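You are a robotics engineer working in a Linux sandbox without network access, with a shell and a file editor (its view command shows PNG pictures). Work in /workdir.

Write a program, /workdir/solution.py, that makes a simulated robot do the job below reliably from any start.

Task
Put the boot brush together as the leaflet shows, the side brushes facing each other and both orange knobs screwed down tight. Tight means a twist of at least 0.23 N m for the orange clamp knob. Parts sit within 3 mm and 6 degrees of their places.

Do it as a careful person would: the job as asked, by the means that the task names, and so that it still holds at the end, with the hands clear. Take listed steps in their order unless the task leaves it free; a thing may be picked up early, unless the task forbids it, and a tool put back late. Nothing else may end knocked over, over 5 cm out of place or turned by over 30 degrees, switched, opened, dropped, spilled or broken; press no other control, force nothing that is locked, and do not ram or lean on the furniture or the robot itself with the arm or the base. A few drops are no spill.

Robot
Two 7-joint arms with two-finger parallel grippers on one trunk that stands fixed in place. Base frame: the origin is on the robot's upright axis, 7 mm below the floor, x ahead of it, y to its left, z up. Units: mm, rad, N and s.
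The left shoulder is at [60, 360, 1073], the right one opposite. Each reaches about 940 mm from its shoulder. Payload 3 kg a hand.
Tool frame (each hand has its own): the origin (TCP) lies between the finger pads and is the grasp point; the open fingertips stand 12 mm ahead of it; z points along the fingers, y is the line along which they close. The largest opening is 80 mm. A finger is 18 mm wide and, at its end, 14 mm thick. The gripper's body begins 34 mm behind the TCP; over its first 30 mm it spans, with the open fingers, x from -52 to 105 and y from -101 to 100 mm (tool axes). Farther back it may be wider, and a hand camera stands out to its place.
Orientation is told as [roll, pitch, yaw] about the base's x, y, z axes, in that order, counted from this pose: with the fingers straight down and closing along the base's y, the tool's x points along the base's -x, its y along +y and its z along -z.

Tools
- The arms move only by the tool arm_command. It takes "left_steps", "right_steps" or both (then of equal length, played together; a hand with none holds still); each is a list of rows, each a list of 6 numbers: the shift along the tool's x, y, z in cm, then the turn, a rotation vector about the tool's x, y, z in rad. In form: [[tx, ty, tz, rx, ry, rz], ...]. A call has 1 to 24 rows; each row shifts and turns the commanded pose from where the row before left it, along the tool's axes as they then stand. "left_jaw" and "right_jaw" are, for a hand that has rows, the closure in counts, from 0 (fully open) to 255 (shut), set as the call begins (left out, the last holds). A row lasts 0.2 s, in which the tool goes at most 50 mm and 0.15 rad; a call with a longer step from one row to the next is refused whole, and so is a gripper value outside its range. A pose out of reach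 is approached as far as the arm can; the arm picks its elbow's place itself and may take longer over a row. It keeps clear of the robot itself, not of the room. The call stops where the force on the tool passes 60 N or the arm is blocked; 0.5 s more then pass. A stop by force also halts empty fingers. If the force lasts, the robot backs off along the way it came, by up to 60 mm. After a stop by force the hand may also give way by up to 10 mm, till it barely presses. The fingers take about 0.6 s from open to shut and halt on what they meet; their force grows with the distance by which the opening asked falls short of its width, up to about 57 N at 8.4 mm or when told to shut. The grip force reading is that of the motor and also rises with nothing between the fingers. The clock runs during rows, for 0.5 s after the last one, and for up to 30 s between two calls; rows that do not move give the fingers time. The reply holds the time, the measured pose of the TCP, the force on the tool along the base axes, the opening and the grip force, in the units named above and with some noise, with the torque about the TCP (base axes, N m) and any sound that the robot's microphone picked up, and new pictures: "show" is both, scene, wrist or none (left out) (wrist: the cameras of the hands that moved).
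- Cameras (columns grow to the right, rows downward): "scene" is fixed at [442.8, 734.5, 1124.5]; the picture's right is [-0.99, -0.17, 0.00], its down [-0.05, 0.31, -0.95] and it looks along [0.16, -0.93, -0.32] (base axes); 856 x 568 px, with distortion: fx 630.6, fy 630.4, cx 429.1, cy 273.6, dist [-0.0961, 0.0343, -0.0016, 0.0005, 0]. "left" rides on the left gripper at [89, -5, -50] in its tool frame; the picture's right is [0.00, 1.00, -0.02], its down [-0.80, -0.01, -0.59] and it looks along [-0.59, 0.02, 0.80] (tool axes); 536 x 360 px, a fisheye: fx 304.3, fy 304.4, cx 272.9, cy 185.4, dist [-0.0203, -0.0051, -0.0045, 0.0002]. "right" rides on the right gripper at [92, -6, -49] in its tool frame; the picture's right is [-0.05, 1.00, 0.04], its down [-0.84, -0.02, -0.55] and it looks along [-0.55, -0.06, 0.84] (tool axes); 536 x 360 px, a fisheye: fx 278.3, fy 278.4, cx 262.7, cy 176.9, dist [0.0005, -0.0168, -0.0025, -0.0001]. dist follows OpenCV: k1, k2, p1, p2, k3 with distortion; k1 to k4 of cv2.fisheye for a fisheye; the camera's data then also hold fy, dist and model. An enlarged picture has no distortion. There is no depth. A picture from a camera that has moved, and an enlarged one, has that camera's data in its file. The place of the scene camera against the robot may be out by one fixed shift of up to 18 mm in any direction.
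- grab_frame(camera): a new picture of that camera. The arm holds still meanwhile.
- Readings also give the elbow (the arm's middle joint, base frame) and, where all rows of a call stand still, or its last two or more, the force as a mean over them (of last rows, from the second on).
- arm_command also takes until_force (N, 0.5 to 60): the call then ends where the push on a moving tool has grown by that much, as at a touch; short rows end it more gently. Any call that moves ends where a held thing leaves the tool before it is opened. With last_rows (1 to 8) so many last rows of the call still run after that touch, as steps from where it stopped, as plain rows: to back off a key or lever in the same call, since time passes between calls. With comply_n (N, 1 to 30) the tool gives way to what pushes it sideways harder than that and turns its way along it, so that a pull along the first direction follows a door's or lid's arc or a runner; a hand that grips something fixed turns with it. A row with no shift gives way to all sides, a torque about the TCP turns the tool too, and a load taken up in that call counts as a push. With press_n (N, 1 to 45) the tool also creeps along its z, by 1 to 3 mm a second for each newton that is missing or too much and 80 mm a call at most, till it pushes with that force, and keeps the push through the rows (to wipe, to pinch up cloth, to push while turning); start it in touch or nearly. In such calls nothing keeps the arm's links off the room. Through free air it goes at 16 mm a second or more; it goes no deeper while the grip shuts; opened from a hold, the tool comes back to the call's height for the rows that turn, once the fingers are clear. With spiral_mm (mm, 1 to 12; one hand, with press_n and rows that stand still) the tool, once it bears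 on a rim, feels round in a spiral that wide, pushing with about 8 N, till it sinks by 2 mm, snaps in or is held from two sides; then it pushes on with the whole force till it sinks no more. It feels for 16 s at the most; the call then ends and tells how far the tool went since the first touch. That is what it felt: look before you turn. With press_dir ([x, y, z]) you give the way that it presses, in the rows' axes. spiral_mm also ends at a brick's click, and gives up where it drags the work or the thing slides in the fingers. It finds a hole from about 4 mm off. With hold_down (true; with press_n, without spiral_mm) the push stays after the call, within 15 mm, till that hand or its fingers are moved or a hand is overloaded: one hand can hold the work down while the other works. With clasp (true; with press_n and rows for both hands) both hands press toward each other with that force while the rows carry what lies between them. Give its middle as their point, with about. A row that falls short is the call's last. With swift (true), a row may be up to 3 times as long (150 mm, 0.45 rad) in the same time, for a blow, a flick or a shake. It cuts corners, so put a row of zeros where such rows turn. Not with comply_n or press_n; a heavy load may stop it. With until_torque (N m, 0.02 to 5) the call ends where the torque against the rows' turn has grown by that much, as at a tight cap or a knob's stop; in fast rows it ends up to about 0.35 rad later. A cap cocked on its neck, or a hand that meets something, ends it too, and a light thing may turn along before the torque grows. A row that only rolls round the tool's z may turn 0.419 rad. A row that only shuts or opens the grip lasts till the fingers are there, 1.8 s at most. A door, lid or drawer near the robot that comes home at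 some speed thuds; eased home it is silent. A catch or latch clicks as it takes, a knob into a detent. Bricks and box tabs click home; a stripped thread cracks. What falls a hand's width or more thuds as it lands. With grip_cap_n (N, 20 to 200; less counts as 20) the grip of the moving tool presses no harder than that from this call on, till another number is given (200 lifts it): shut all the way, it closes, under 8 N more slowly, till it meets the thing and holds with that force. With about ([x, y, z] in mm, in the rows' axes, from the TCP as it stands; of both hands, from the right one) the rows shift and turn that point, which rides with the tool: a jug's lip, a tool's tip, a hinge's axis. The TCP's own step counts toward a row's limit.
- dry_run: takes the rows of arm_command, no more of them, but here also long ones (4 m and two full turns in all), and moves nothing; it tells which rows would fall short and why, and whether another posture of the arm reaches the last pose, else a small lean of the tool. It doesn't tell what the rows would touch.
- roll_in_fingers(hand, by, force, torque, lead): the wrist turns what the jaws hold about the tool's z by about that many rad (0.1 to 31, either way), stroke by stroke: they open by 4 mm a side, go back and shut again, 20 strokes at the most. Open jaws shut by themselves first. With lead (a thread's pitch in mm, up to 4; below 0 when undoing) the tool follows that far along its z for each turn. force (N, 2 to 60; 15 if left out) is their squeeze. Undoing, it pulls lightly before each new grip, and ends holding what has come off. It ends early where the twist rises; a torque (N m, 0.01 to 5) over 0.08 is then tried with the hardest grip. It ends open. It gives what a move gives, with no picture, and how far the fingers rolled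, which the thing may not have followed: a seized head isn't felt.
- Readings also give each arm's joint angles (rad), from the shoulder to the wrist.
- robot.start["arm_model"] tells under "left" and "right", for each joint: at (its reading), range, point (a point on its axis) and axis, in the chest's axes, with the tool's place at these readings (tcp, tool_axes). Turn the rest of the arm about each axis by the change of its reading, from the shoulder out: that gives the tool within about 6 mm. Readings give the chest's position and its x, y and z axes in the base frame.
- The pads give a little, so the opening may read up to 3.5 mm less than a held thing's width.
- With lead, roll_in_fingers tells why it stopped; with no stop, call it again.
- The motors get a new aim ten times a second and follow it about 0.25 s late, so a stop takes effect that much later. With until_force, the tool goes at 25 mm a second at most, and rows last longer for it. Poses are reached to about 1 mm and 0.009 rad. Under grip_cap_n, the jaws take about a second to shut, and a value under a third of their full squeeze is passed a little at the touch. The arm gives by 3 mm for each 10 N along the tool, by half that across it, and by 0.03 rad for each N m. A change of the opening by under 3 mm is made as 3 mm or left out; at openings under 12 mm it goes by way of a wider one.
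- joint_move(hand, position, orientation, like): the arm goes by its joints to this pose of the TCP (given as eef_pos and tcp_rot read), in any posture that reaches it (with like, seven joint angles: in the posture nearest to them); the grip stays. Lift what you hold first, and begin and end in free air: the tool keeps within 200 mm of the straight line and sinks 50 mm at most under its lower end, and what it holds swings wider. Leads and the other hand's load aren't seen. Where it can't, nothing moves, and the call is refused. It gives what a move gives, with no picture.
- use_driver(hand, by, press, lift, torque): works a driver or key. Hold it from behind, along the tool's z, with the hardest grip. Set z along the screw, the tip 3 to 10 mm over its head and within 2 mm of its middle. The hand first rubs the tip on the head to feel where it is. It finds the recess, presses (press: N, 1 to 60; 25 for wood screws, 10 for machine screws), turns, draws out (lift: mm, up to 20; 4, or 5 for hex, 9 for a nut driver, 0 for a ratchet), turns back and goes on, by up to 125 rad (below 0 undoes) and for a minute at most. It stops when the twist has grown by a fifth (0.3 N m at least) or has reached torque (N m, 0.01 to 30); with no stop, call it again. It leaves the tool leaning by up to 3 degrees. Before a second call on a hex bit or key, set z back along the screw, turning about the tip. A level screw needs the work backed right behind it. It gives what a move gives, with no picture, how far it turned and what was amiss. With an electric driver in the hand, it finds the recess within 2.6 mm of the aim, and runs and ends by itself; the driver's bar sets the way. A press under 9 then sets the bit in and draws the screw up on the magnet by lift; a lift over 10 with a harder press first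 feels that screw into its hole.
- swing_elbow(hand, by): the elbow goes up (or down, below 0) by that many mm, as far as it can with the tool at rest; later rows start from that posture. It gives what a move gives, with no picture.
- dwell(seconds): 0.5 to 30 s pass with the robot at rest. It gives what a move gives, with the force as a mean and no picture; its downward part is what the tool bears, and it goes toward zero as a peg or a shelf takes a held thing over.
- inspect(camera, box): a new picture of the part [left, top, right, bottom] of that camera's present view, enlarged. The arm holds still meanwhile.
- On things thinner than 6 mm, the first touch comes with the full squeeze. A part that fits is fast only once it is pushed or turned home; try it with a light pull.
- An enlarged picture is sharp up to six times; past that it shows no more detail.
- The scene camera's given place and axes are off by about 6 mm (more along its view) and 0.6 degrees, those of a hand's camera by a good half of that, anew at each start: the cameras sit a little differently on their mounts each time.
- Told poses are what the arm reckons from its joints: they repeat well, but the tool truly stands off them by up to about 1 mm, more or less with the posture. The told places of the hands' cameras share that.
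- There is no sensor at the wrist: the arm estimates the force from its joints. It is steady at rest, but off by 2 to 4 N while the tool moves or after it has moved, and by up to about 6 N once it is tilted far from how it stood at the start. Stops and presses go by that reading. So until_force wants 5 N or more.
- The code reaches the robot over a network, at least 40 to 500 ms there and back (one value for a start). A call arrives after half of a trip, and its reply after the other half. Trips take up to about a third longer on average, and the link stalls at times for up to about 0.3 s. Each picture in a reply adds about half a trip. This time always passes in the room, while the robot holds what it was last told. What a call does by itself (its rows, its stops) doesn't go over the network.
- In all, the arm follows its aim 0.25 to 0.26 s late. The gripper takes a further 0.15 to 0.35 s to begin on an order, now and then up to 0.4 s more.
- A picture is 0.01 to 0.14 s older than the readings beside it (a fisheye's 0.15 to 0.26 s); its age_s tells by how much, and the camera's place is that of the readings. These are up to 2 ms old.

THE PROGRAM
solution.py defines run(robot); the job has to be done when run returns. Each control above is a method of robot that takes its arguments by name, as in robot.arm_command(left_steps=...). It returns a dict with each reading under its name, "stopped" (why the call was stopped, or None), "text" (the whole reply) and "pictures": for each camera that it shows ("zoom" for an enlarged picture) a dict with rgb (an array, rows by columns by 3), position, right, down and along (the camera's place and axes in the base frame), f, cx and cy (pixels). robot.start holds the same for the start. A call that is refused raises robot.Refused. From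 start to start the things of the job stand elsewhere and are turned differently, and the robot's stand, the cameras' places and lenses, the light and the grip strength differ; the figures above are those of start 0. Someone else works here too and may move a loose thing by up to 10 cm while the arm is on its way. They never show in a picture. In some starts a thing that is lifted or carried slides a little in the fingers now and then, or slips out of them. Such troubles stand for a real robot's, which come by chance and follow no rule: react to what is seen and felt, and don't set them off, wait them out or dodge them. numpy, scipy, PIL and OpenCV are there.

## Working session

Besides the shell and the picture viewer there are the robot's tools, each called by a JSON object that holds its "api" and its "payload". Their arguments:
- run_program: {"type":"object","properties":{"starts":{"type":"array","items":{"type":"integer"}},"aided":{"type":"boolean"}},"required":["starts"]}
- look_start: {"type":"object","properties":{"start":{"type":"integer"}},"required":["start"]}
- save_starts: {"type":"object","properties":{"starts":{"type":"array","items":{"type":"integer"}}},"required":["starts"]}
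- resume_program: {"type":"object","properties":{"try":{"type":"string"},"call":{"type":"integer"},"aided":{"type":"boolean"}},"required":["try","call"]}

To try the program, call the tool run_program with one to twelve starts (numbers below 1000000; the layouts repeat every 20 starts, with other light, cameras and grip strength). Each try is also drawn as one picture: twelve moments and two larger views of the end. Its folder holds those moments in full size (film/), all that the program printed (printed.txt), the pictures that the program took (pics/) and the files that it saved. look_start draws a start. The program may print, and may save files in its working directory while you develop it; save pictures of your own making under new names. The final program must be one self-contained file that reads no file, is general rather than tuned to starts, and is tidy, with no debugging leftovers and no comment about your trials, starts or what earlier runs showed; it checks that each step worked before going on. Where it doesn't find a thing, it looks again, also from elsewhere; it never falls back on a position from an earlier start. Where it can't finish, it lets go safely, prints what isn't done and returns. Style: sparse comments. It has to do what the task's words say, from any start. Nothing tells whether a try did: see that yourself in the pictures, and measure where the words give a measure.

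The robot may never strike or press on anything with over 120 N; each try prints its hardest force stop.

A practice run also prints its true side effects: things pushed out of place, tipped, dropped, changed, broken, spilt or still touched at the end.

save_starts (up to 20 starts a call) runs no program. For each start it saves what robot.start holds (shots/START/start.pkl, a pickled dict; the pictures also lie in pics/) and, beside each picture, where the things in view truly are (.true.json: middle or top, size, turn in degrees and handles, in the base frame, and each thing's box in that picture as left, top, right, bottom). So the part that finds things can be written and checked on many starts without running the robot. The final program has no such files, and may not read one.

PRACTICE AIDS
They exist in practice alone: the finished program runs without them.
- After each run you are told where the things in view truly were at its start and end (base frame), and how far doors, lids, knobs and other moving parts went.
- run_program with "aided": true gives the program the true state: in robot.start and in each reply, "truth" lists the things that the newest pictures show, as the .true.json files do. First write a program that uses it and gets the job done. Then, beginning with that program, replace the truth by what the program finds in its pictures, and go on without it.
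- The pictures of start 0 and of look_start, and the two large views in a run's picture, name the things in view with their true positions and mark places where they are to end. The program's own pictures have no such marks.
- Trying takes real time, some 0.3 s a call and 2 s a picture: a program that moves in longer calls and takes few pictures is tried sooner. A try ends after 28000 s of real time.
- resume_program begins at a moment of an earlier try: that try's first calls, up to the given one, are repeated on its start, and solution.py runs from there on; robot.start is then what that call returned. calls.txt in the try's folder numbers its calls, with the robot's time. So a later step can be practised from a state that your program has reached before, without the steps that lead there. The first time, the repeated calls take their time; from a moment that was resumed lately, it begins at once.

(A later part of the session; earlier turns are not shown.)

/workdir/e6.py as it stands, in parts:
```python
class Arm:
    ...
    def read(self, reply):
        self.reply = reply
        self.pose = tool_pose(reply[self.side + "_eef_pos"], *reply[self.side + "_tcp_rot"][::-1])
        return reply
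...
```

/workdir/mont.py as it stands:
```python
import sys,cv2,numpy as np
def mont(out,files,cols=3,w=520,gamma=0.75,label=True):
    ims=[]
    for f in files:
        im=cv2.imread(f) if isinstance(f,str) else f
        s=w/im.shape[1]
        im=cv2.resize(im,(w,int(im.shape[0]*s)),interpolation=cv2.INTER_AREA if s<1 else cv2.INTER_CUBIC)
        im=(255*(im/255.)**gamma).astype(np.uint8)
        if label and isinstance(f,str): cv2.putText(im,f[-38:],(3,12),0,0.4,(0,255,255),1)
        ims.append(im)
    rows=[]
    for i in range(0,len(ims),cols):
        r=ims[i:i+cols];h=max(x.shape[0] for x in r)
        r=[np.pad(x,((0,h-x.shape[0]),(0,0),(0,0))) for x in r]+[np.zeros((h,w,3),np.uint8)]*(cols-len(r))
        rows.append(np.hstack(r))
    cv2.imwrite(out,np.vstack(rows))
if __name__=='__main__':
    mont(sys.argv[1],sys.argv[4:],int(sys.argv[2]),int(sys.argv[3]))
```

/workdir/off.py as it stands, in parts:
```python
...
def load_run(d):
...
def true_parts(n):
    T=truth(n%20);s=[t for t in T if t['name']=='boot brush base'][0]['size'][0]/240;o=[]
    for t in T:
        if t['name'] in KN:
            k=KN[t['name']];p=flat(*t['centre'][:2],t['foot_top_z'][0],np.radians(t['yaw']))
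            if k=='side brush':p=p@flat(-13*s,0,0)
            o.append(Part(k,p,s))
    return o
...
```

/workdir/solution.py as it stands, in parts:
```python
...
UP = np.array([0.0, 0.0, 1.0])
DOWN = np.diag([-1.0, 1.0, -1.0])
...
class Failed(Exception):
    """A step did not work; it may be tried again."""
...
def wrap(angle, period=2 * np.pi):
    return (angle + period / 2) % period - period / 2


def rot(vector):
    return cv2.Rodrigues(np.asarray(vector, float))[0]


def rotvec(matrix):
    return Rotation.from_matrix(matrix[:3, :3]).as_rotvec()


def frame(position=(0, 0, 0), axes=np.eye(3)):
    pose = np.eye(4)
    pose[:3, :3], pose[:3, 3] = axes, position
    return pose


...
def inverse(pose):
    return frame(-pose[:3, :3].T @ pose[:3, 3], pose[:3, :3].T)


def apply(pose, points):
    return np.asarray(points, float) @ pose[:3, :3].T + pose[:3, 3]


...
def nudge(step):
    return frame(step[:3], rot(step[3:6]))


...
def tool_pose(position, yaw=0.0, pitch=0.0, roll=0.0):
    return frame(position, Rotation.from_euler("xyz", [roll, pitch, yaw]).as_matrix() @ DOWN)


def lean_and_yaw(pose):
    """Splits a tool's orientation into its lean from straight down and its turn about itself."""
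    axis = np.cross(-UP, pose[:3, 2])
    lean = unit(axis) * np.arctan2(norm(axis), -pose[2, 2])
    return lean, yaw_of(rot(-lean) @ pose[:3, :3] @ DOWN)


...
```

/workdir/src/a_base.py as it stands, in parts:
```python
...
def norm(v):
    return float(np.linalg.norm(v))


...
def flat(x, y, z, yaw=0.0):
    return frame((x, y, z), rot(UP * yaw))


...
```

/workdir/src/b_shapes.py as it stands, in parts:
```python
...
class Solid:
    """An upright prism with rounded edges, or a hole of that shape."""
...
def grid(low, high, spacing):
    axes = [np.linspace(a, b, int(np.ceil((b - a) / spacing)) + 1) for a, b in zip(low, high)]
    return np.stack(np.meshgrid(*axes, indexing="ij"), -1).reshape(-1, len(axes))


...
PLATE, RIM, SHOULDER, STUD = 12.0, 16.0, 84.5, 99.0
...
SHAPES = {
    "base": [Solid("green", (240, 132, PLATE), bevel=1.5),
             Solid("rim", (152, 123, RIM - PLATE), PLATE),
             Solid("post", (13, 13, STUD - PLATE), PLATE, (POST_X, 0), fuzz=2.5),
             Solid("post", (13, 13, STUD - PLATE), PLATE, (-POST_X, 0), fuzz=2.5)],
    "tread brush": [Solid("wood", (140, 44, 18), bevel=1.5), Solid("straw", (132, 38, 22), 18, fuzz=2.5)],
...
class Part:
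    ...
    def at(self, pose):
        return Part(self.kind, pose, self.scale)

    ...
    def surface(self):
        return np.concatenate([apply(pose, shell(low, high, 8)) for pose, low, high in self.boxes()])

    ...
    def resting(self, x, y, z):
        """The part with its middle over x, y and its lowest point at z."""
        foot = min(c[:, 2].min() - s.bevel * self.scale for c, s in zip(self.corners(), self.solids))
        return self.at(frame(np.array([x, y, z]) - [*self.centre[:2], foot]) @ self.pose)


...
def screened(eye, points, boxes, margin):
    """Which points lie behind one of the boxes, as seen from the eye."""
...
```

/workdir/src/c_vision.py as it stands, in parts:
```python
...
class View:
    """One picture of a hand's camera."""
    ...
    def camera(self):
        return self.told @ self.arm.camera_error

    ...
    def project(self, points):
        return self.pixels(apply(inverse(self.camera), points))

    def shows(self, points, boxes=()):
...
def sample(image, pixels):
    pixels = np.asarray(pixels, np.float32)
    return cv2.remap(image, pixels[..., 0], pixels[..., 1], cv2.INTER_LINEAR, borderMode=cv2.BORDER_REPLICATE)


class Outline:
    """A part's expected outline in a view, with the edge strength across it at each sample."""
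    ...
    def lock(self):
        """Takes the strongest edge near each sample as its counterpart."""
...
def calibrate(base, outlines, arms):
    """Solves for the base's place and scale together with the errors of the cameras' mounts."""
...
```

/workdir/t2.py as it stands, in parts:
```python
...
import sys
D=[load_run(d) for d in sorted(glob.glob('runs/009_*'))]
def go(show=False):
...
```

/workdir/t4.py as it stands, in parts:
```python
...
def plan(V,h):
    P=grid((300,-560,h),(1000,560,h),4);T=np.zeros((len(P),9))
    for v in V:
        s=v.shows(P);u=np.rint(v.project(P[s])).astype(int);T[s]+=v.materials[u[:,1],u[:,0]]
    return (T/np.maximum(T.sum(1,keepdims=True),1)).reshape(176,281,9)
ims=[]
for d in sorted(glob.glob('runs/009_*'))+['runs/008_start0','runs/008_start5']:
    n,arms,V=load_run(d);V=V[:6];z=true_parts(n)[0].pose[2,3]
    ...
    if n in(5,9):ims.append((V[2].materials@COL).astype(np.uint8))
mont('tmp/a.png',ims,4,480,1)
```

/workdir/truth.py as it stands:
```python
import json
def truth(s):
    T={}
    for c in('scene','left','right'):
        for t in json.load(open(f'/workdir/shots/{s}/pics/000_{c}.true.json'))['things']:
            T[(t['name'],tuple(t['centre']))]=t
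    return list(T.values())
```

```bash
cd /workdir && python3 - <<'E'
s=open('src/b_shapes.py').read()
s=s.replace('''Solid("green", (240, 132, PLATE), bevel=1.5)''','''Solid("green", (240, 132, PLATE - 2), 2, bevel=1.5)''')
open('src/b_shapes.py','w').write(s)
E
cat > src/d_colour.py <<'E'
# ---------------------------------------------------------------- finding by colour

# Mean and spread of log(red / green), log(green) and log(blue / green), counted from the table's.
MATERIALS = {"table": ((0, 0, 0), (0.025, 0.3, 0.035)), "green": ((-0.16, -0.58, -0.05), (0.07, 0.22, 0.07)),
             "black": ((0.08, -0.9, 0.13), (0.045, 0.4, 0.07)), "straw": ((0.35, -1.1, -0.36), (0.1, 0.35, 0.17)),
             "wood": ((0.33, -0.1, -0.22), (0.07, 0.3, 0.1)), "bristle": ((0.24, -1.1, 0), (0.1, 0.35, 0.11)),
             "orange": ((0.66, -0.3, -0.27), (0.13, 0.25, 0.2)), "paper": ((0.12, 0.27, 0.13), (0.04, 0.2, 0.07)),
             "other": ((0, 0, 0), (1, 1, 1))}
CHANNEL = {name: i for i, name in enumerate(MATERIALS)} | {"collar": list(MATERIALS).index("black")}
CELL = 4.0
AREA = np.stack(np.mgrid[220:1040:CELL, -620:620:CELL], -1)


def cell_of(points):
    index = np.rint((points[..., :2] - AREA[0, 0]) / CELL)
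    return tuple(np.clip(index, 0, np.array(AREA.shape[:2]) - 1).astype(int).T)


def lifted(places, z):
    return np.c_[places.reshape(-1, 2), np.full(places.size // 2, z)]


def classify(view, bare, boxes):
    """Gives each pixel its likely materials; the commonest colour at the bare points is the table's."""
    logs = np.log(cv2.GaussianBlur(view.rgb, (0, 0), 1.3) + 6)
    tints = logs - logs[..., 1:2] * np.float32([1, 0, 1])
    bare = bare[view.shows(bare, boxes)]
    if len(bare) < 20:
        view.materials = np.zeros((*tints.shape[:2], len(MATERIALS)), np.float32)
        return
    seen = sample(tints, view.project(bare[::len(bare) // 500 + 1])[None])[0]
    alike = np.exp(-(((seen[:, None] - seen) / MATERIALS["table"][1]) ** 2).sum(2) / 2)
    tints -= np.average(seen, axis=0, weights=alike[alike.sum(1).argmax()])
    odds = np.dstack([np.exp(-(((tints - mean) / spread) ** 2).sum(2) / 2) / spread.prod()
                      for mean, spread in np.float32(list(MATERIALS.values()))])
    view.materials = odds / (odds.sum(2, keepdims=True) + 1e-12)


def materials_at(view, points, boxes=()):
    found = np.zeros((len(points), len(MATERIALS)), np.float32)
    shown = view.shows(points, boxes)
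    columns, rows = np.rint(view.project(points[shown])).astype(int).T
    found[shown] = view.materials[rows, columns]
    return found


class Plan:
    """Top-down maps of the materials that the views show at each height."""

    def __init__(self, views, boxes=()):
        self.views, self.boxes, self.levels = views, boxes, {}

    def level(self, z):
        z = round(z / 3) * 3
        if z not in self.levels:
            total = sum(materials_at(view, lifted(AREA, z), self.boxes) for view in self.views)
            self.levels[z] = (total / np.maximum(total.sum(1, keepdims=True), 1)).reshape(*AREA.shape[:2], -1)
        return self.levels[z]

    def likeness(self, part):
        """For each cell, how well the colours match the part if its middle stood there."""
        half = int(norm(part.high - part.low) / 2 / CELL) + 4
        layers = sorted(((c[:, 2].max(), CHANNEL[s.material], c) for s, c in zip(part.solids, part.corners())
                         if s.material in CHANNEL), key=lambda layer: layer[0])
        labels = np.zeros((2 * half + 1,) * 2, np.uint8)
        for label, (_, _, corners) in enumerate(layers, 1):
            outline = np.int32(((corners - part.centre)[:, 1::-1] / CELL + half) * 16)
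            cv2.fillConvexPoly(labels, cv2.convexHull(outline), label, shift=4)
        gap = ndimage.distance_transform_edt(labels == 0)
        around = (gap > 1) & (gap < 3.5)
        score = 0
        for label, (top, channel, _) in enumerate(layers, 1):
            inside = labels == label
            kernel = (inside - 0.7 * around * inside.sum() / around.sum()) / (labels > 0).sum()
            score = score + cv2.filter2D(self.level(top)[..., channel], -1, kernel)
        return score

    def candidates(self, part, support, allowed, least=0.3):
        """Likely places of the part, resting as it does now at the given height, with their scores."""
        turned = [part.at(flat(0, 0, 0, yaw) @ part.pose).resting(0, 0, support)
                  for yaw in np.linspace(0, 2 * np.pi, 48, endpoint=False)]
        scores = np.array([self.likeness(p) for p in turned]) * allowed
        best = scores.max(0)
        peaks = np.argwhere((best > least) & (best == ndimage.maximum_filter(best, 11)))
        found = [(best[i, j], turned[scores[:, i, j].argmax()].resting(*AREA[i, j], support)) for i, j in peaks]
        return sorted(found, key=lambda item: -item[0])[:6]


class Room:
    """The table's outline, and the space taken by leaflets and other things that are not parts."""

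    def __init__(self, views, table, parts):
        ground = Plan(views).level(table)
        bare = ndimage.binary_opening(ground[..., CHANNEL["table"]] > 0.7, iterations=3)
        labels, _ = ndimage.label(ndimage.binary_dilation(bare, iterations=6))
        bare &= labels == np.bincount(labels[bare]).argmax()
        self.bare = lifted(AREA[bare], table)
        self.top = self.hull(bare)
        beyond = self.hull(np.maximum.accumulate(bare, axis=0))
        paper = ndimage.binary_opening((ground[..., CHANNEL["paper"]] > 0.7) & ndimage.binary_erosion(
            beyond, iterations=3) & (AREA[..., 0] > AREA[bare][:, 0].mean()), np.ones((3, 8)))
        behind = np.maximum.accumulate(paper, axis=0)
        self.top &= ~behind
        behind = ndimage.maximum_filter1d(behind, 7, axis=1)
        slope = np.c_[AREA[behind], table + 1.5 * CELL * np.cumsum(behind, axis=0)[behind]]
        self.obstacles = np.r_[slope[slope[:, 2] < table + 290][::2],
                               self.carve(views, table, parts, self.top & ~behind, beyond)]

    @staticmethod
    def hull(mask):
        corners = cv2.convexHull(np.int32(np.argwhere(mask)[:, ::-1]))
        return cv2.fillConvexPoly(np.zeros(mask.shape, np.uint8), corners, 1) > 0

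    @staticmethod
    def carve(views, table, parts, region, tabletop):
        """Points above the region through which no view sees the table or a part."""
        heights = table + np.arange(6, 220, 2 * CELL)
        taken = np.repeat(region[::2, ::2, None], len(heights), axis=2)
        cells = np.argwhere(taken)
        points = np.c_[AREA[::2, ::2][cells[:, 0], cells[:, 1]], heights[cells[:, 2]]]
        sightings = np.zeros(len(points))
        boxes = [box for part in parts for box in part.boxes(5)]
        for view in views:
            eye, found = view.camera[:3, 3], materials_at(view, points)
            ends = eye + (points - eye) * (eye[2] - table) / (eye[2] - points[:, 2:])
            shown = found.sum(1) > 0.5
            clear = found[:, [CHANNEL["table"], CHANNEL["green"]]].sum(1) > 0.5
            clear |= (found[:, CHANNEL["paper"]] > 0.5) & ~region[cell_of(ends)] | shown & ~tabletop[cell_of(ends)]
            clear[shown & ~clear] = screened(eye, ends[shown & ~clear], boxes, 0)
            cells, points, sightings = cells[~clear], points[~clear], (sightings + shown)[~clear]
        taken[:] = False
        taken[tuple(cells[sightings >= 2].T)] = True
        taken = ndimage.binary_opening(taken, np.ones((2, 2, 2)))
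        return points[(taken & ~ndimage.binary_erosion(taken))[tuple(cells.T)]]


E
cat > t5.py <<'E'
from off import *
import sys,pickle
ims=[]
for d in sorted(glob.glob('runs/009_*'))+['runs/008_start0','runs/008_start5']:
    n,arms,V=load_run(d);ALL=V;V=V[:6];TP=true_parts(n);b=TP[0];z=740.
    t=time.time()
    for v in V:classify(v,grid((400,-300,z),(760,300,z),15),())
    out=[];O=[]
    for a in arms.values():
        W=[v for v in V if v.arm is a]
        sc,c=Plan(W).candidates(Part('base',np.eye(4),.96),z,True)[0]
        f=Fit(c,W,[10,10,16,0,0,.09,.05]);O+=f.outlines;out.append((round(sc,2),round(f.support,2)))
    r=f.part
    O=[];
    for a in arms.values():
        O+=Fit(r,[v for v in V if v.arm is a],[10,10,10,0,0,.03,.02]).outlines
    r,E,w=calibrate(r,O,list(arms.values()))
    for k in range(2):
        for a in E:a.camera_error=E[a]
        O=[Outline(r,v,.5,()) for v in V];O=[o for o in O if len(o.points)>20];[o.lock() for o in O]
        r,E,w=calibrate(r,O,list(arms.values()))
    for a in E:a.camera_error=E[a]
    t1=time.time();z=r.pose[2,3]
    room=Room(V,z,[r]);t2=time.time();plan=Plan(V);P=[r];txt=''
    for k in list(SHAPES)[1:]:
        C=plan.candidates(Part(k,np.eye(4),r.scale),z,ndimage.binary_dilation(room.top,iterations=3));txt+=' | '
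        for i,(sc,c) in enumerate(C[:3]):
            f=Fit(c,V,[6,6,0,0,0,.1 if 'brush' in k else .4]);e=min(norm((f.part.centre-p.centre)[:2]) for p in TP if p.kind==k)
            txt+='%.2f/%.2f/%.0f '%(sc,f.support,e)
            if i<2:P.append(f.part)
    t3=time.time();room=Room(V,z,P)
    print(n,out,np.round((r.pose-b.pose)[:3,3],1),round((r.scale-b.scale)*240,1),txt,np.round([t1-t,t2-t1,t3-t2]))
    im=np.zeros((*AREA.shape[:2],3),np.uint8);im[room.top]=(60,60,60);im[cell_of(room.bare)]=(90,130,90)
    o=room.obstacles[np.argsort(room.obstacles[:,2])];col=cv2.applyColorMap(np.clip((o[:,2]-z)*1.2,0,255).astype(np.uint8)[None],cv2.COLORMAP_JET)[0]
    for dx in(0,4):
        for dy in(0,4):im[cell_of(o+[dx,dy,0])]=col
    for p in P:im[cell_of(p.surface())]=255
    cv2.putText(im,str(n),(2,12),0,.45,(0,0,255));ims.append(im)
mont('tmp/a.png',ims,4,465,1)
E
python3 t5.py
```

```text
1 [(0.7, 0.85), (0.74, 0.99)] [ 0.3 -2.8  0.3] 0.3  | 0.52/0.95/3 0.46/0.93/3  | 0.92/1.00/2 0.78/1.00/2 0.62/0.33/305  | 0.79/1.00/2 0.72/1.00/2 0.41/0.39/302  | 0.81/0.98/2 0.78/0.98/2  [1. 0. 2.]
10 [(0.76, 1.0), (0.81, 0.98)] [ 0.   1.6 -0.5] -0.5  | 0.63/0.94/3 0.57/1.00/2  | 0.76/1.00/2 0.76/0.99/3 0.40/0.48/287  | 0.72/1.00/2 0.71/1.00/2 0.40/0.07/145  | 0.81/0.89/3 0.79/0.95/2 0.31/0.42/225  [1. 0. 2.]
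12 [(0.87, 0.98), (0.92, 0.89)] [ 2.7 -2.8  0.2] -0.5  | 0.71/0.89/3 0.60/0.99/3  | 0.64/0.97/4 0.59/0.99/4 0.58/0.33/506  | 0.76/0.88/3 0.66/0.99/1 0.39/0.46/250  | 0.69/0.98/4 0.64/0.93/3  [1. 1. 3.]
15 [(0.78, 0.98), (0.81, 0.98)] [ 1.1 -1.5  0.3] -0.4  | 0.63/0.98/2 0.51/1.00/2  | 0.67/0.50/421 0.60/0.99/3 0.57/0.98/2  | 0.63/0.97/3 0.56/0.96/4 0.49/0.60/431  | 0.80/0.95/3 0.78/0.96/3  [1. 1. 2.]
17 [(0.91, 0.98), (0.91, 0.93)] [ 0.5 -0.4 -0.1] -0.1  | 0.66/1.00/1 0.58/0.97/2 0.38/0.48/61  | 0.73/0.98/1 0.68/1.00/1 0.58/0.37/455  | 0.58/0.99/2 0.58/0.96/3 0.37/0.39/697  | 0.73/0.98/1 0.71/0.99/1 0.30/0.48/742  [1. 1. 3.]
18 [(0.88, 0.92), (0.86, 0.9)] [-0.9 -0.  -0.1] -1.1  | 0.69/1.00/1 0.67/0.93/2 0.37/0.31/81  | 0.79/1.00/1 0.77/0.96/1 0.69/0.31/271  | 0.66/1.00/1 0.66/1.00/1 0.40/0.48/340  | 0.81/0.98/1 0.79/0.87/1  [1. 1. 2.]
2 [(0.82, 0.81), (0.89, 0.94)] [ 1.8 -2.2  1.2] 0.0  | 0.53/0.99/4 0.53/0.80/2  | 0.79/1.00/4 0.75/0.99/3 0.45/0.21/364  | 0.71/0.97/3 0.70/0.96/2 0.39/0.29/518  | 0.84/0.98/3 0.81/0.92/2  [1. 0. 2.]
4 [(0.91, 0.82), (0.9, 1.0)] [ 1.4  0.4 -0.3] -0.0  | 0.70/0.98/2 0.62/1.00/0  | 0.76/0.95/2 0.74/0.93/0 0.56/0.40/326  | 0.73/0.89/1 0.72/0.91/0 0.46/0.74/528  | 0.73/0.91/1 0.72/0.91/1  [1. 1. 3.]
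6 [(0.93, 0.95), (0.93, 0.95)] [ 0.3 -0.9 -0. ] -0.1  | 0.68/1.00/1 0.59/0.99/1  | 0.74/0.99/1 0.72/1.00/2 0.60/0.44/335  | 0.74/0.88/1 0.73/0.98/2 0.37/0.27/567  | 0.74/0.99/1 0.73/0.99/1  [1. 1. 3.]
7 [(0.9, 1.0), (0.87, 1.0)] [ 0.3 -2.9 -1. ] 0.7  | 0.70/0.97/2 0.67/0.97/3 0.30/0.21/444  | 0.72/1.00/3 0.70/1.00/2 0.65/0.34/229  | 0.75/0.94/3 0.71/0.89/3 0.47/0.53/823  | 0.80/0.97/2 0.73/0.94/4  [1. 1. 2.]
8 [(0.76, 1.0), (0.7, 1.0)] [ 0.7 -1.7  0. ] -0.6  | 0.65/0.92/1 0.57/0.98/3  | 0.77/1.00/2 0.73/1.00/4 0.52/0.24/413  | 0.72/0.95/3 0.60/0.98/2 0.38/0.35/240  | 0.62/0.84/2 0.54/0.97/2  [1. 0. 3.]
9 [(0.86, 0.95), (0.8, 0.97)] [ 0.4 -1.1  0.5] -0.6  | 0.62/1.00/1 0.61/0.99/2  | 0.76/0.90/1 0.75/1.00/1 0.59/0.34/398  | 0.67/0.97/1 0.62/1.00/1 0.37/0.19/271  | 0.73/0.98/2 0.68/0.95/1  [1. 1. 3.]
0 [(0.92, 0.89), (0.87, 0.96)] [ 1.1 -1.3  0.6] 0.1  | 0.58/0.99/1 0.58/1.00/1  | 0.73/0.99/2 0.68/1.00/2 0.56/0.47/617  | 0.65/1.00/2 0.65/0.98/1 0.50/0.36/497  | 0.74/1.00/1 0.71/0.98/1 0.30/0.36/185  [1. 0. 3.]
5 [(0.9, 1.0), (0.89, 1.0)] [0.5 1.6 0.1] -0.5  | 0.51/1.00/2 0.49/0.96/1  | 0.78/0.99/1 0.74/0.99/1 0.56/0.25/344  | 0.73/0.97/1 0.66/0.99/1 0.39/0.53/334  | 0.70/0.99/2 0.69/0.99/2  [1. 1. 2.]
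```

View /workdir/tmp/a.png

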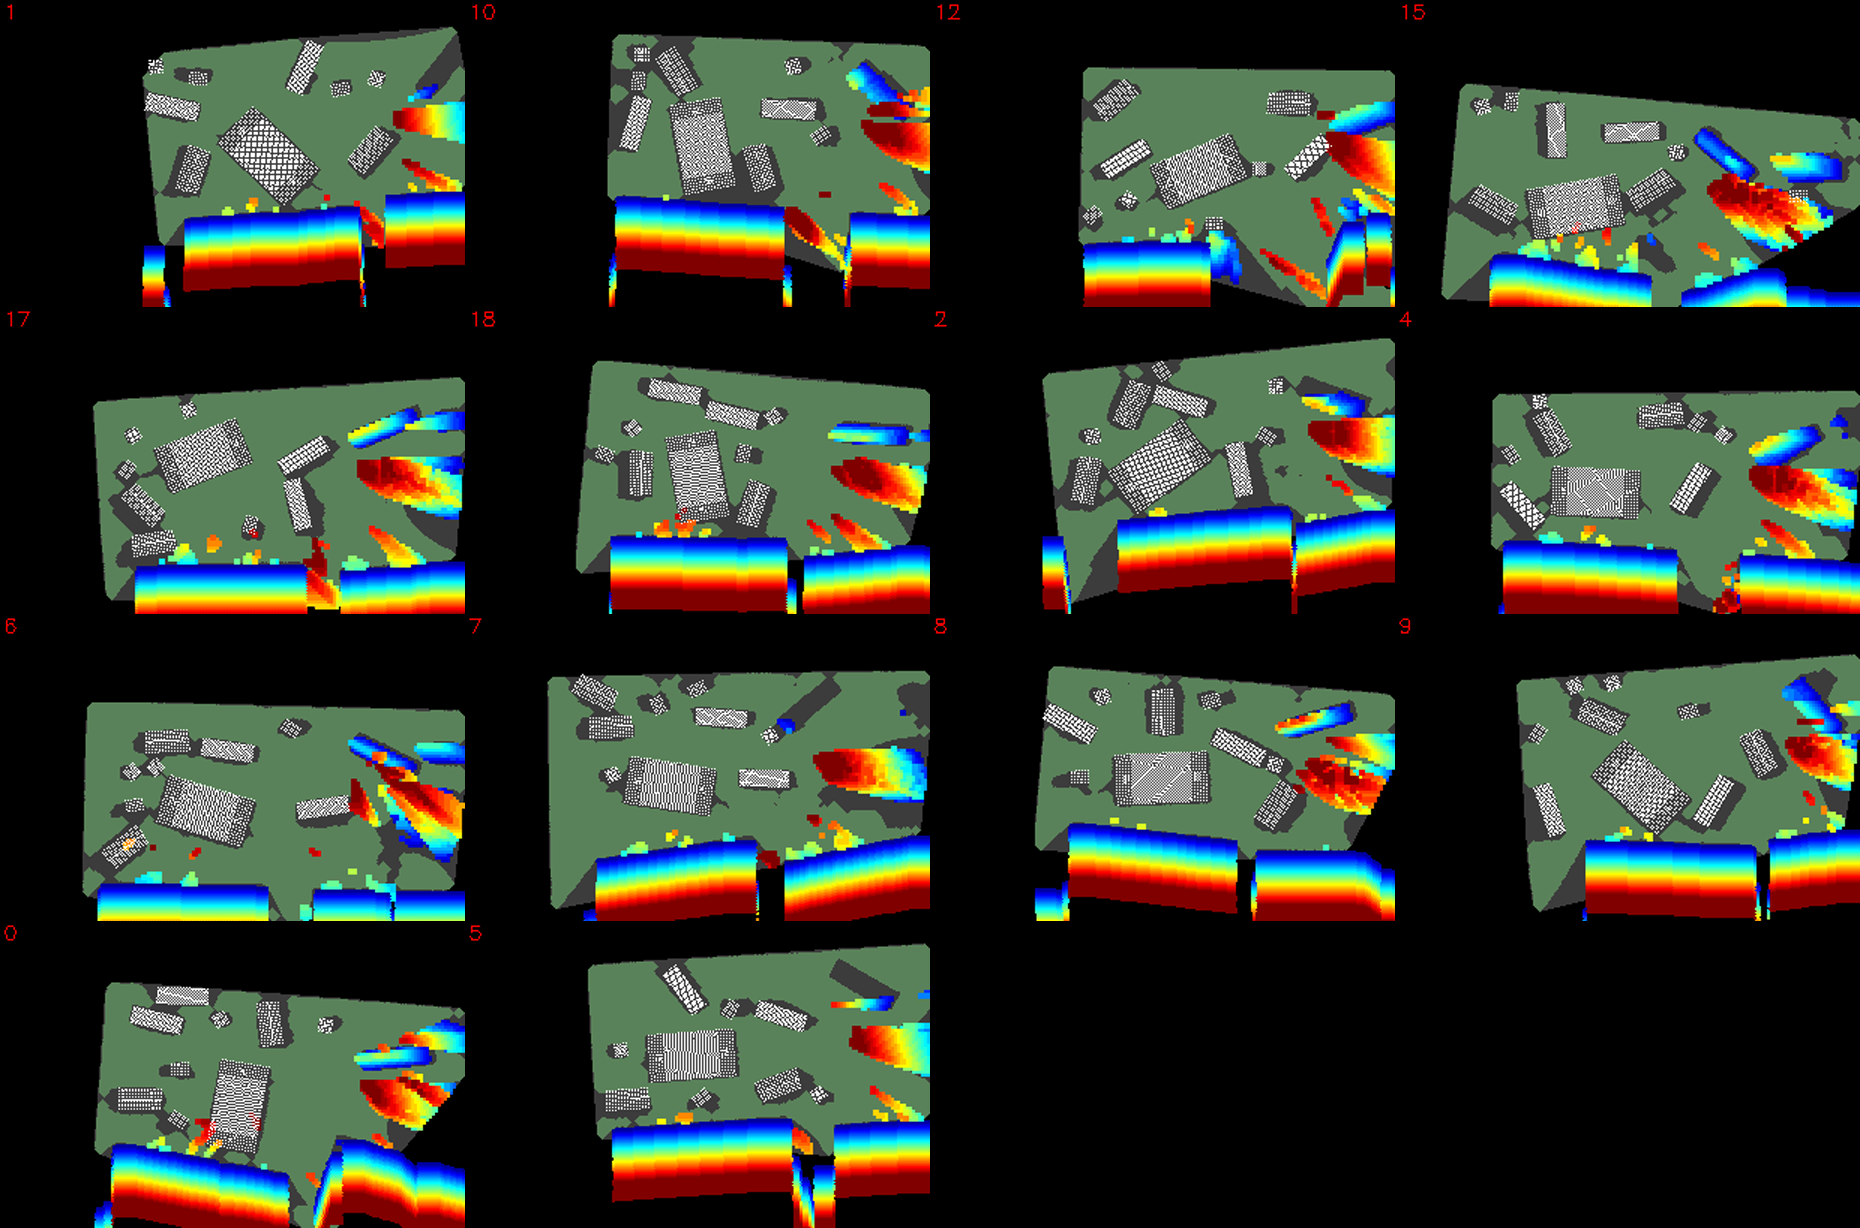

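```bash
cd /workdir && cat e4.py | head -40; grep -n -i "riser\|knob" e3.py | head; sed -n '70,80p' runs/006_start3/calls.txt | cut -c1-220; tail -5 runs/007_start3/printed.txt | cut -c1-600
```

```text
def run(robot):
    a=Arm(robot,'right')
    sc=robot.grab_frame(camera='scene')['pictures']['scene']
    a.log('start')
    for i in range(4):
        r=a.read(robot.roll_in_fingers(hand='right',by=20,force=15,torque=0.32,lead=1.25));a.log('roll');z=a.zoom(sc,a.p,40,'scene')
        print([(t['name'],t['centre'],t['yaw']) for t in robot.grab_frame(camera='scene')['truth'] if 'knob' in t['name'] or 'base' in t['name']])
        if 'twist' in r['text']:break
70 139.0 s grab_frame
71 139.8 s inspect
72 142.8 s arm_command
73 143.2 s inspect
74 145.5 s arm_command
75 146.0 s inspect
76 148.3 s arm_command
77 148.8 s inspect
[('boot brush base', [609.0, -75.0, 793.0], -91.0), ('orange clamp knob', [419.0, 147.0, 753.0], -14.0), ('orange clamp knob', [607.0, -166.0, 842.0], 62.0)]
roll t 284.6 [ 605.6 -165.6  842.4] [0.01, -0.004, -2.103] err [ -3.3  -1.6 -10.9] F [ 1.6 -1.   0. ] T [0.09, 0.15, -0.1] w 50.2 0.0 ['fingers rolled: 15.708', 'strokes: 6']
[('boot brush base', [607.0, -75.0, 793.0], -92.0), ('orange clamp knob', [419.0, 147.0, 753.0], -14.0), ('orange clamp knob', [603.0, -166.0, 839.0], -119.0)]
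roll t 339.9 [ 604.3 -162.   840.7] [-0.009, 0.005, -0.353] err [ -4.6   2.  -12.6] F [ 0.2 -0.4  1.6] T [0.12, -0.03, -0.06] w 49.0 0.1 ['fingers rolled: 8.5', 'strokes: 5', 'stopped: the twist at the wrist rose to the torque asked for']
[('boot brush base', [612.0, -70.0, 793.0], -90.0), ('orange clamp knob', [419.0, 147.0, 753.0], -14.0), ('orange clamp knob', [613.0, -161.0, 838.0], 102.0)]
```

```bash
cd /workdir && cut -c1-260 e3.py | head -60; grep -n "TCP\|grasp\|26\|27" e2.py | cut -c1-200 | head; sed -n '66,77p' runs/006_start3/calls.txt | cut -c1-100; tail -4 runs/006_start3/printed.txt | cut -c1-400
```

```text
def run(robot):
    a=Arm(robot,'right');l=Arm(robot,'left')
    sc=robot.start['pictures']['scene']
    P=np.array([400,200,1120]);d=P-sc['position'];h=np.arctan2(d[1],d[0])
    for y in (h,h+np.pi/2):
        l.go(P,down(y),rest=1);l.log('show')
        l.zoom(sc,l.p+[0,0,70],110,'scene');l.zoom(sc,l.p+[0,0,15],55,'scene')
    l.go([400,420,1100],down(0))
    z0=745.2;s=.955;by=-1.6043;B=np.array([611.4,-73.9,z0]);W=lambda x,y,z:B+rz(by)@np.array([x,y,z])*s
    def pick(c,yaw,gz,w):
        a.go([c[0],c[1],z0+170],down(yaw),jaw=w);a.go([c[0],c[1],z0+gz+8]);a.go([c[0],c[1],z0+gz],step=3)
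        a.grip(0);a.log('grip');a.go([c[0],c[1],z0+170])
    def settle(P):
        for i in range(4):
            e=(P-a.p)*[1,1,0]
            if np.linalg.norm(e)<.35:break
            a.go(a.cp+e*.7);a.log('  settle')
    pick([468.3,-304],np.radians(-8),30,60)
    P=W(0,33.7,10)+[0,0,30];a.go([P[0],P[1],z0+170],down(by+np.pi));a.go(P+[0,0,12]);settle(P);a.log('above');a.pic()
    a.cmd([[0]*6]*10,press_n=10,spiral_mm=4);a.log('pressed');print(P);a.pic()
    a.grip(a.w+7,2);a.log('open');a.sync();a.go(a.cp+[0,0,130])
    pick([564.2,-261],0.092,30,60)
    P=W(95,0,10)+[0,0,30];a.go([P[0],P[1],z0+170],down(by+np.pi));a.go(P+[0,0,90]);settle(P);a.log('above');a.pic()
    a.go(a.cp-[0,0,30],step=1.5,until_force=7);a.log('in');a.pic()
    a.cmd([[0]*6]*10,press_n=10,spiral_mm=3);a.log('pressed');print(P);a.pic()
    a.grip(a.w+10,2);a.log('open');a.sync();a.go(a.cp+[0,0,130])
    c=np.array([628.8,-363.9,0])+rz(1.3)@[13*s,0,0]
    pick(c,1.3-np.pi/2,20,72)
    P=W(95-13,0,53)+[0,0,20];a.go([P[0],P[1],z0+170],down(by+np.pi/2));a.go(P+[0,0,50]);settle(P);a.log('above');a.pic()
    a.go(a.cp-[0,0,30],step=1.5,until_force=7);a.log('in');a.pic()
    a.cmd([[0]*6]*10,press_n=10,spiral_mm=3);a.log('pressed');print(P);a.pic()
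    a.grip(a.w+10,2);a.log('open');a.sync();a.go(a.cp+[0,0,100]);p=a.pic();a.zoom(p,W(95,0,90),25)
    pick([409.7,-222.1],-.137,14,55)
    P=W(95,0,99)+[0,0,14];a.go([P[0],P[1],z0+170],down(0));a.go(P+[0,0,5]);settle(P);a.log('above');p=a.pic();a.zoom(p,a.p,25)
    a.go(a.cp-[0,0,12],step=1,until_force=6);a.log('in');a.zoom(sc,a.p,40,'scene')
    a.cmd([[0]*6]*5,press_n=8);a.log('pressed');print(P);a.zoom(sc,a.p,40,'scene')
    a.cmd([[0,0,0,0,0,.3]]*5,press_n=8);a.log('turned');a.zoom(sc,a.p,40,'scene')
5:    parts=[('tread',[469,-305],-8,38,14,80),('riser',[565,-262],6,41,30,45),('side',[633,-353],-15,31,20,75),('knob',[410,-223],-7,16,14,30)]
66 133.8 s arm_command
67 135.9 s arm_command
68 137.3 s arm_command
69 138.5 s arm_command
70 139.0 s grab_frame
71 139.8 s inspect
72 142.8 s arm_command
73 143.2 s inspect
74 145.5 s arm_command
75 146.0 s inspect
76 148.3 s arm_command
77 148.8 s inspect
in t 142.8 [ 608.7 -164.2  853.1] [0.002, 0.0, 0.0] err [0. 0. 0.] F [-0.7 -1.   3.4] T [0.16, -0.07, -0.04] w 31.5 41.7 ["stopped in row 9 (right hand): the force on the tool changed by as much as was asked; the commanded pose now lies on the row's line, as far along as the tool got"]
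pressed t 145.5 [ 608.9 -164.1  853.1] [0.002, 0.0, 0.0] err [0.2 0.1 0. ] F [-1.5 -1.5  7.6] T [0.13, -0.03, -0.04] w 31.5 41.7 []
[ 608.36094788 -164.57408553  853.745     ]
turned t 148.3 [ 609.6 -164.7  853.3] [0.003, 0.002, -1.497] err [ 0.9 -0.5  0.2] F [-0.3 -0.4 12.1] T [-0.22, -0.08, -0.01] w 31.5 41.9 []
```

```bash
cd /workdir && cat > src/e_arm.py <<'E'
# ---------------------------------------------------------------- arms

STILL = [0.0] * 6


def rows_through(poses):
    steps = [inverse(a) @ b for a, b in zip(poses, poses[1:])]
    return [np.r_[step[:3, 3] / 10, rotvec(step)].tolist() for step in steps]


class Arm:
    def __init__(self, robot, side):
        self.robot, self.side = robot, side
        self.sign = 1 if side == "left" else -1
        self.shoulder = np.array([60.0, 360.0 * self.sign, 1073.0])
        self.camera_error = np.eye(4)
        self.held = None
        self.read(robot.start)
        self.aim, self.trust = self.pose, 1
        self.mount = inverse(self.pose) @ self.look().told

    def read(self, reply):
        self.pose = tool_pose(reply[f"{self.side}_eef_pos"], *reply[f"{self.side}_tcp_rot"][::-1])
        self.width = reply[f"{self.side}_grip_width"]
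        self.force = np.array(reply[f"{self.side}_ft_force"])
        self.twist = -np.array(reply[f"{self.side}_ft_torque"]) @ self.pose[:3, 2]

    def look(self):
        return View(self.robot.grab_frame(camera=self.side)["pictures"][self.side], self)

    def heading(self, point):
        return np.arctan2(point[1] - self.shoulder[1], point[0] - self.shoulder[0])

    def easy_yaw(self, point):
        return self.heading(point) - self.sign * np.pi / 4

    def wrist_turn(self, pose):
        """How far the last joint stands from the middle of its range."""
        return wrap(lean_and_yaw(pose)[1] - self.easy_yaw(pose[:3, 3]))

    def spare_reach(self, pose):
        x, y, z = apply(inverse(pose), self.shoulder)
        return 710 - np.hypot(np.hypot(x, y) - 88, z + 207)

    def reaches(self, pose):
        return (0 < self.spare_reach(pose) < 500 and self.sign * pose[1, 3] > -170
                and abs(self.wrist_turn(pose)) < 2.55)

    def path(self, start, goal, step):
        """Poses along a straight line, turning the way that the wrist allows."""
        a, b = (np.r_[p[:3, 3], lean_and_yaw(p)[0], self.easy_yaw(p[:3, 3]) + self.wrist_turn(p)]
                for p in (start, goal))
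        count = int(max(norm((b - a)[:3]) / step, norm((b - a)[3:]) / 0.12)) + 2
        return [frame(c[:3], rot(c[3:6]) @ rot(UP * c[6]) @ DOWN) for c in np.linspace(a, b, count)]

    def command(self, rows, **options):
        reply = self.robot.arm_command(**{f"{self.side}_steps": rows}, **options)
        self.read(reply)
        for row in rows:
            self.aim = self.aim @ nudge(np.multiply(row, [10, 10, 10, 1, 1, 1]))
        if reply["stopped"] or "press_n" in options:
            self.aim, self.trust = self.pose, 1
        return reply["stopped"]

    def move(self, goal, step=40.0, guard=None):
        """Goes straight to the goal; tells why it stopped short, if it did."""
        rows = rows_through(self.path(self.aim, goal, step)) + [STILL]
        for first in range(0, len(rows), 24):
            stopped = self.command(rows[first:first + 24], **({"until_force": guard} if guard else {}))
            if stopped:
                return stopped
        # The commanded pose is never reported, so it is averaged from the measured ones.
        self.trust = min(self.trust + 1, 4)
        error = inverse(self.aim) @ self.pose
        self.aim = self.aim @ nudge(np.r_[error[:3, 3], rotvec(error)] / self.trust)
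        return None

    def go(self, goal, step=40.0, guard=None):
        stopped = self.move(goal, step, guard)
        if stopped:
            raise Failed(stopped)

    def jaw(self, width):
        self.command([STILL], **{f"{self.side}_jaw": int(np.clip(255 * (1 - width / 80), 0, 255))})

    def feel(self, seconds=1.0):
        self.read(self.robot.dwell(seconds=seconds))


E
cat > e7.py <<'E'
def run(robot):
    a=Arm(robot,'right');f=open('log.txt','w')
    rd=a.read;last={}
    def read(r):last.update(r);rd(r)
    a.read=read
    def log(t,s=None):print(t,round(last.get('time_s',0)),a.pose[:3,3],'turn %.3f'%a.wrist_turn(a.pose),'F',a.force,'T %.3f'%a.twist,'w',a.width,str(s)[:70] if s else '',[l for l in last.get('text','').split('\n') if 'sound' in l or 'heard' in l],file=f,flush=True)
    def tr():print([(t['centre'],t['yaw']) for t in robot.grab_frame(camera='scene')['truth'] if ('knob' in t['name'] or 'base' in t['name']) and t['centre'][2]>780],file=f,flush=True)
    log('start');tr()
    for i in range(14):
        n=int((a.wrist_turn(a.pose)+2.55)/(np.pi/8));
        s=a.command([[0,0,0,0,0,np.pi/8]]*n,press_n=6,until_torque=0.12);log('stroke',s)
        a.feel();log(' rest')
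        if s:break
        a.jaw(a.width+12);log(' open');k=int((2.55-a.wrist_turn(a.pose))/(np.pi/4))
        a.command([[0,0,0,0,0,-np.pi/8]]*2*k);a.jaw(0);log(' shut')
    tr()
    a.jaw(a.width+12);k=int((2.55-a.wrist_turn(a.pose))/(np.pi/4))
    if k:a.command([[0,0,0,0,0,-np.pi/8]]*2*k)
    a.feel();log('open');a.jaw(0);a.feel();log(' shut')
    for i in range(30):
        s=a.command([[0,0,0,0,0,.03 if i<20 else .1]]*2+[STILL]*3,press_n=20);log('t',s)
        if i%10==9:tr()
E
cat src/*.py e7.py > solution.py
```

```text
(no output)
```

{"api": "resume_program", "payload": {"try": "006_start3", "call": 75, "aided": true}}

```text
start 3: the program ran to its end; ended at 248 s after 52 calls; force stops 0; side effects: brush base is still touched; picture: runs/010_start3/film.png
truly, at the start (base frame, mm): boot brush base middle [612.0, -75.0, 793.0], turned -92.0 degrees; flat tread brush middle [410.0, -55.0, 764.0], turned 35.0 degrees; black riser middle [563.0, 85.0, 766.0], turned 112.0 degrees; dark side brush middle [695.0, 152.0, 761.0], turned 172.0 degrees; flat tread brush middle [469.0, -305.0, 764.0], turned -8.0 degrees; black riser middle [565.0, -262.0, 766.0], turned 6.0 degrees; dark side brush middle [633.0, -353.0, 761.0], turned 75.0 degrees; orange clamp knob middle [419.0, 147.0, 753.0], turned -14.0 degrees; orange clamp knob middle [410.0, -223.0, 753.0], turned -7.0 degrees; silver stud middle [482.0, 336.0, 767.0], turned -67.0 degrees; red heel stud middle [465.0, 377.0, 770.0], turned -67.0 degrees
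truly, at the end (base frame, mm): boot brush base middle [609.0, -74.0, 793.0], turned -91.0 degrees; flat tread brush middle [410.0, -55.0, 764.0], turned 35.0 degrees; black riser middle [563.0, 85.0, 766.0], turned 112.0 degrees; dark side brush middle [695.0, 152.0, 761.0], turned 172.0 degrees; flat tread brush middle [716.0, -159.0, 764.0], turned 79.0 degrees; black riser middle [608.0, -165.0, 777.0], turned 88.0 degrees; dark side brush middle [608.0, -153.0, 813.0], turned 88.0 degrees; orange clamp knob middle [419.0, 147.0, 753.0], turned -14.0 degrees; orange clamp knob middle [978.0, -390.0, 753.0], turned -169.0 degrees; boot brush leaflet middle [857.0, -66.0, 876.0], turned -89.0 degrees; silver stud middle [447.0, 418.0, 767.0], turned -67.0 degrees; silver stud middle [430.0, 460.0, 767.0], turned -67.0 degrees; red heel stud middle [465.0, 377.0, 770.0], turned -67.0 degrees; long stud block middle [456.0, 398.0, 754.0], turned -67.0 degrees; silver stud middle [482.0, 336.0, 767.0], turned -67.0 degrees; short stud block middle [524.0, 623.0, 767.0], turned -96.0 degrees
```

```bash
cd /workdir && head -24 runs/010_start3/log.txt | cut -c1-230
```

```text
start 0 [ 608.9 -164.   853.3] turn -1.128 F [-1.6 -1.7  7.7] T -0.040 w 31.5  []
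[([609.0, -75.0, 793.0], -91.0), ([609.0, -165.0, 848.0], 1.0)]
stroke 150 [ 608.8 -164.4  853.3] turn -2.308 F [ 1.4 -1.   7.2] T -0.150 w 31.5  []
 rest 152 [ 608.9 -164.3  853.3] turn -2.306 F [ 1.5 -0.6  7.2] T -0.140 w 31.5  []
 open 154 [ 608.8 -164.3  853.3] turn -2.304 F [2.1 0.1 3.2] T -0.160 w 43.7  []
 shut 159 [ 608.2 -165.2  851. ] turn 2.412 F [ 1.7 -0.2  2. ] T -0.091 w 31.9  []
stroke 165 [ 608.3 -164.8  850.9] turn -2.307 F [-2.  -1.5  5.4] T -0.000 w 31.9  []
 rest 167 [ 608.5 -164.7  850.9] turn -2.309 F [-2.  -1.1  5.6] T -0.010 w 31.9  []
 open 169 [ 608.5 -164.9  850.9] turn -2.312 F [-0.8 -1.2  0.4] T 0.010 w 44.1  []
 shut 174 [ 608.3 -164.7  849.5] turn 2.408 F [-0.5 -2.   2.6] T -0.011 w 6.8  []
stroke 176 [ 608.5 -164.6  849.5] turn 2.358 F [ 2.2 -1.   2.1] T -0.151 w 6.8 stopped in row 2 (right hand): the torque grew by the amount asked; th []
 rest 178 [ 608.5 -164.6  849.5] turn 2.358 F [2.3 0.  2.2] T -0.121 w 6.8  []
[([609.0, -75.0, 793.0], -91.0)]
open 182 [ 608.5 -164.6  849.5] turn 2.358 F [ 2.  -1.6  2.3] T -0.061 w 18.6  []
 shut 185 [ 608.5 -164.6  849.5] turn 2.358 F [ 1.9 -1.7  2.5] T -0.002 w 6.8  []
t 187 [ 608.6 -164.6  849.5] turn 2.308 F [-3.5 -4.7 18.9] T 0.001 w 6.8  []
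t 189 [ 608.8 -164.7  849.5] turn 2.250 F [-1.1 -4.4 20.5] T 0.040 w 6.8  []
t 191 [ 608.9 -164.5  849.3] turn 2.191 F [-1.5 -2.5 19. ] T 0.002 w 6.8  []
t 193 [ 609.1 -164.6  849.2] turn 2.131 F [-3.2 -3.9 19.7] T 0.070 w 6.8  []
t 195 [ 609.2 -164.8  849.2] turn 2.063 F [-2.3 -7.  20.2] T 0.098 w 6.8  []
t 197 [ 609.4 -165.   849.1] turn 2.008 F [-2.3 -6.1 19.6] T 0.129 w 6.8  []
t 199 [ 609.4 -165.2  849. ] turn 1.944 F [-1.3 -4.4 19.2] T 0.121 w 6.8  []
t 201 [ 609.4 -165.3  849. ] turn 1.889 F [-1.7 -3.7 20.4] T 0.053 w 6.8  []
t 203 [ 609.6 -165.5  848.9] turn 1.827 F [-1.5 -3.  20. ] T -0.028 w 6.8  []
```

```bash
cd /workdir && ls runs/010_start3/film; head -3 runs/007_start3/printed.txt | cut -c1-300; python3 mont.py tmp/a.png 4 400 runs/006_start3/pics/07[1357]_zoom.png runs/007_start3/pics/*zoom.png
```

```text
00_146s.png
01_147s.png
02_157s.png
03_178s.png
04_178s.png
05_189s.png
06_199s.png
07_206s.png
08_218s.png
09_239s.png
10_247s.png
11_248s.png
start t 146.0 [ 608.9 -164.   853.3] [0.002, -0.002, 0.0] err [0. 0. 0.] F [-1.6 -1.7  7.7] T [0.15, -0.03, -0.04] w 31.5 42.0 ['9.75 times; it has an f, cx and cy of its own']
roll t 215.2 [ 606.1 -165.6  846.5] [-0.005, -0.016, -2.091] err [-2.8 -1.6 -6.8] F [ 1.1 -0.7 -0.9] T [0.0, -0.02, -0.01] w 49.0 0.0 ['fingers rolled: 17.802', 'strokes: 7']
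[('boot brush base', [609.0, -75.0, 793.0], -91.0), ('orange clamp knob', [419.0, 147.0, 753.0], -14.0), ('orange clamp knob', [607.0, -166.0, 842.0], 62.0)][ WARN:0@0.007] global loadsave.cpp:275 findDecoder imread_('runs/006_start3/pics/07[1357]_zoom.png'): can't open/read file: check file path/integrity
Traceback (most recent call last):
  File "/workdir/mont.py", line 18, in <module>
    mont(sys.argv[1],sys.argv[4:],int(sys.argv[2]),int(sys.argv[3]))
    ~~~~^^^^^^^^^^^^^^^^^^^^^^^^^^^^^^^^^^^^^^^^^^^^^^^^^^^^^^^^^^^^
  File "/workdir/mont.py", line 6, in mont
    s=w/im.shape[1]
        ^^^^^^^^
AttributeError: 'NoneType' object has no attribute 'shape'
```

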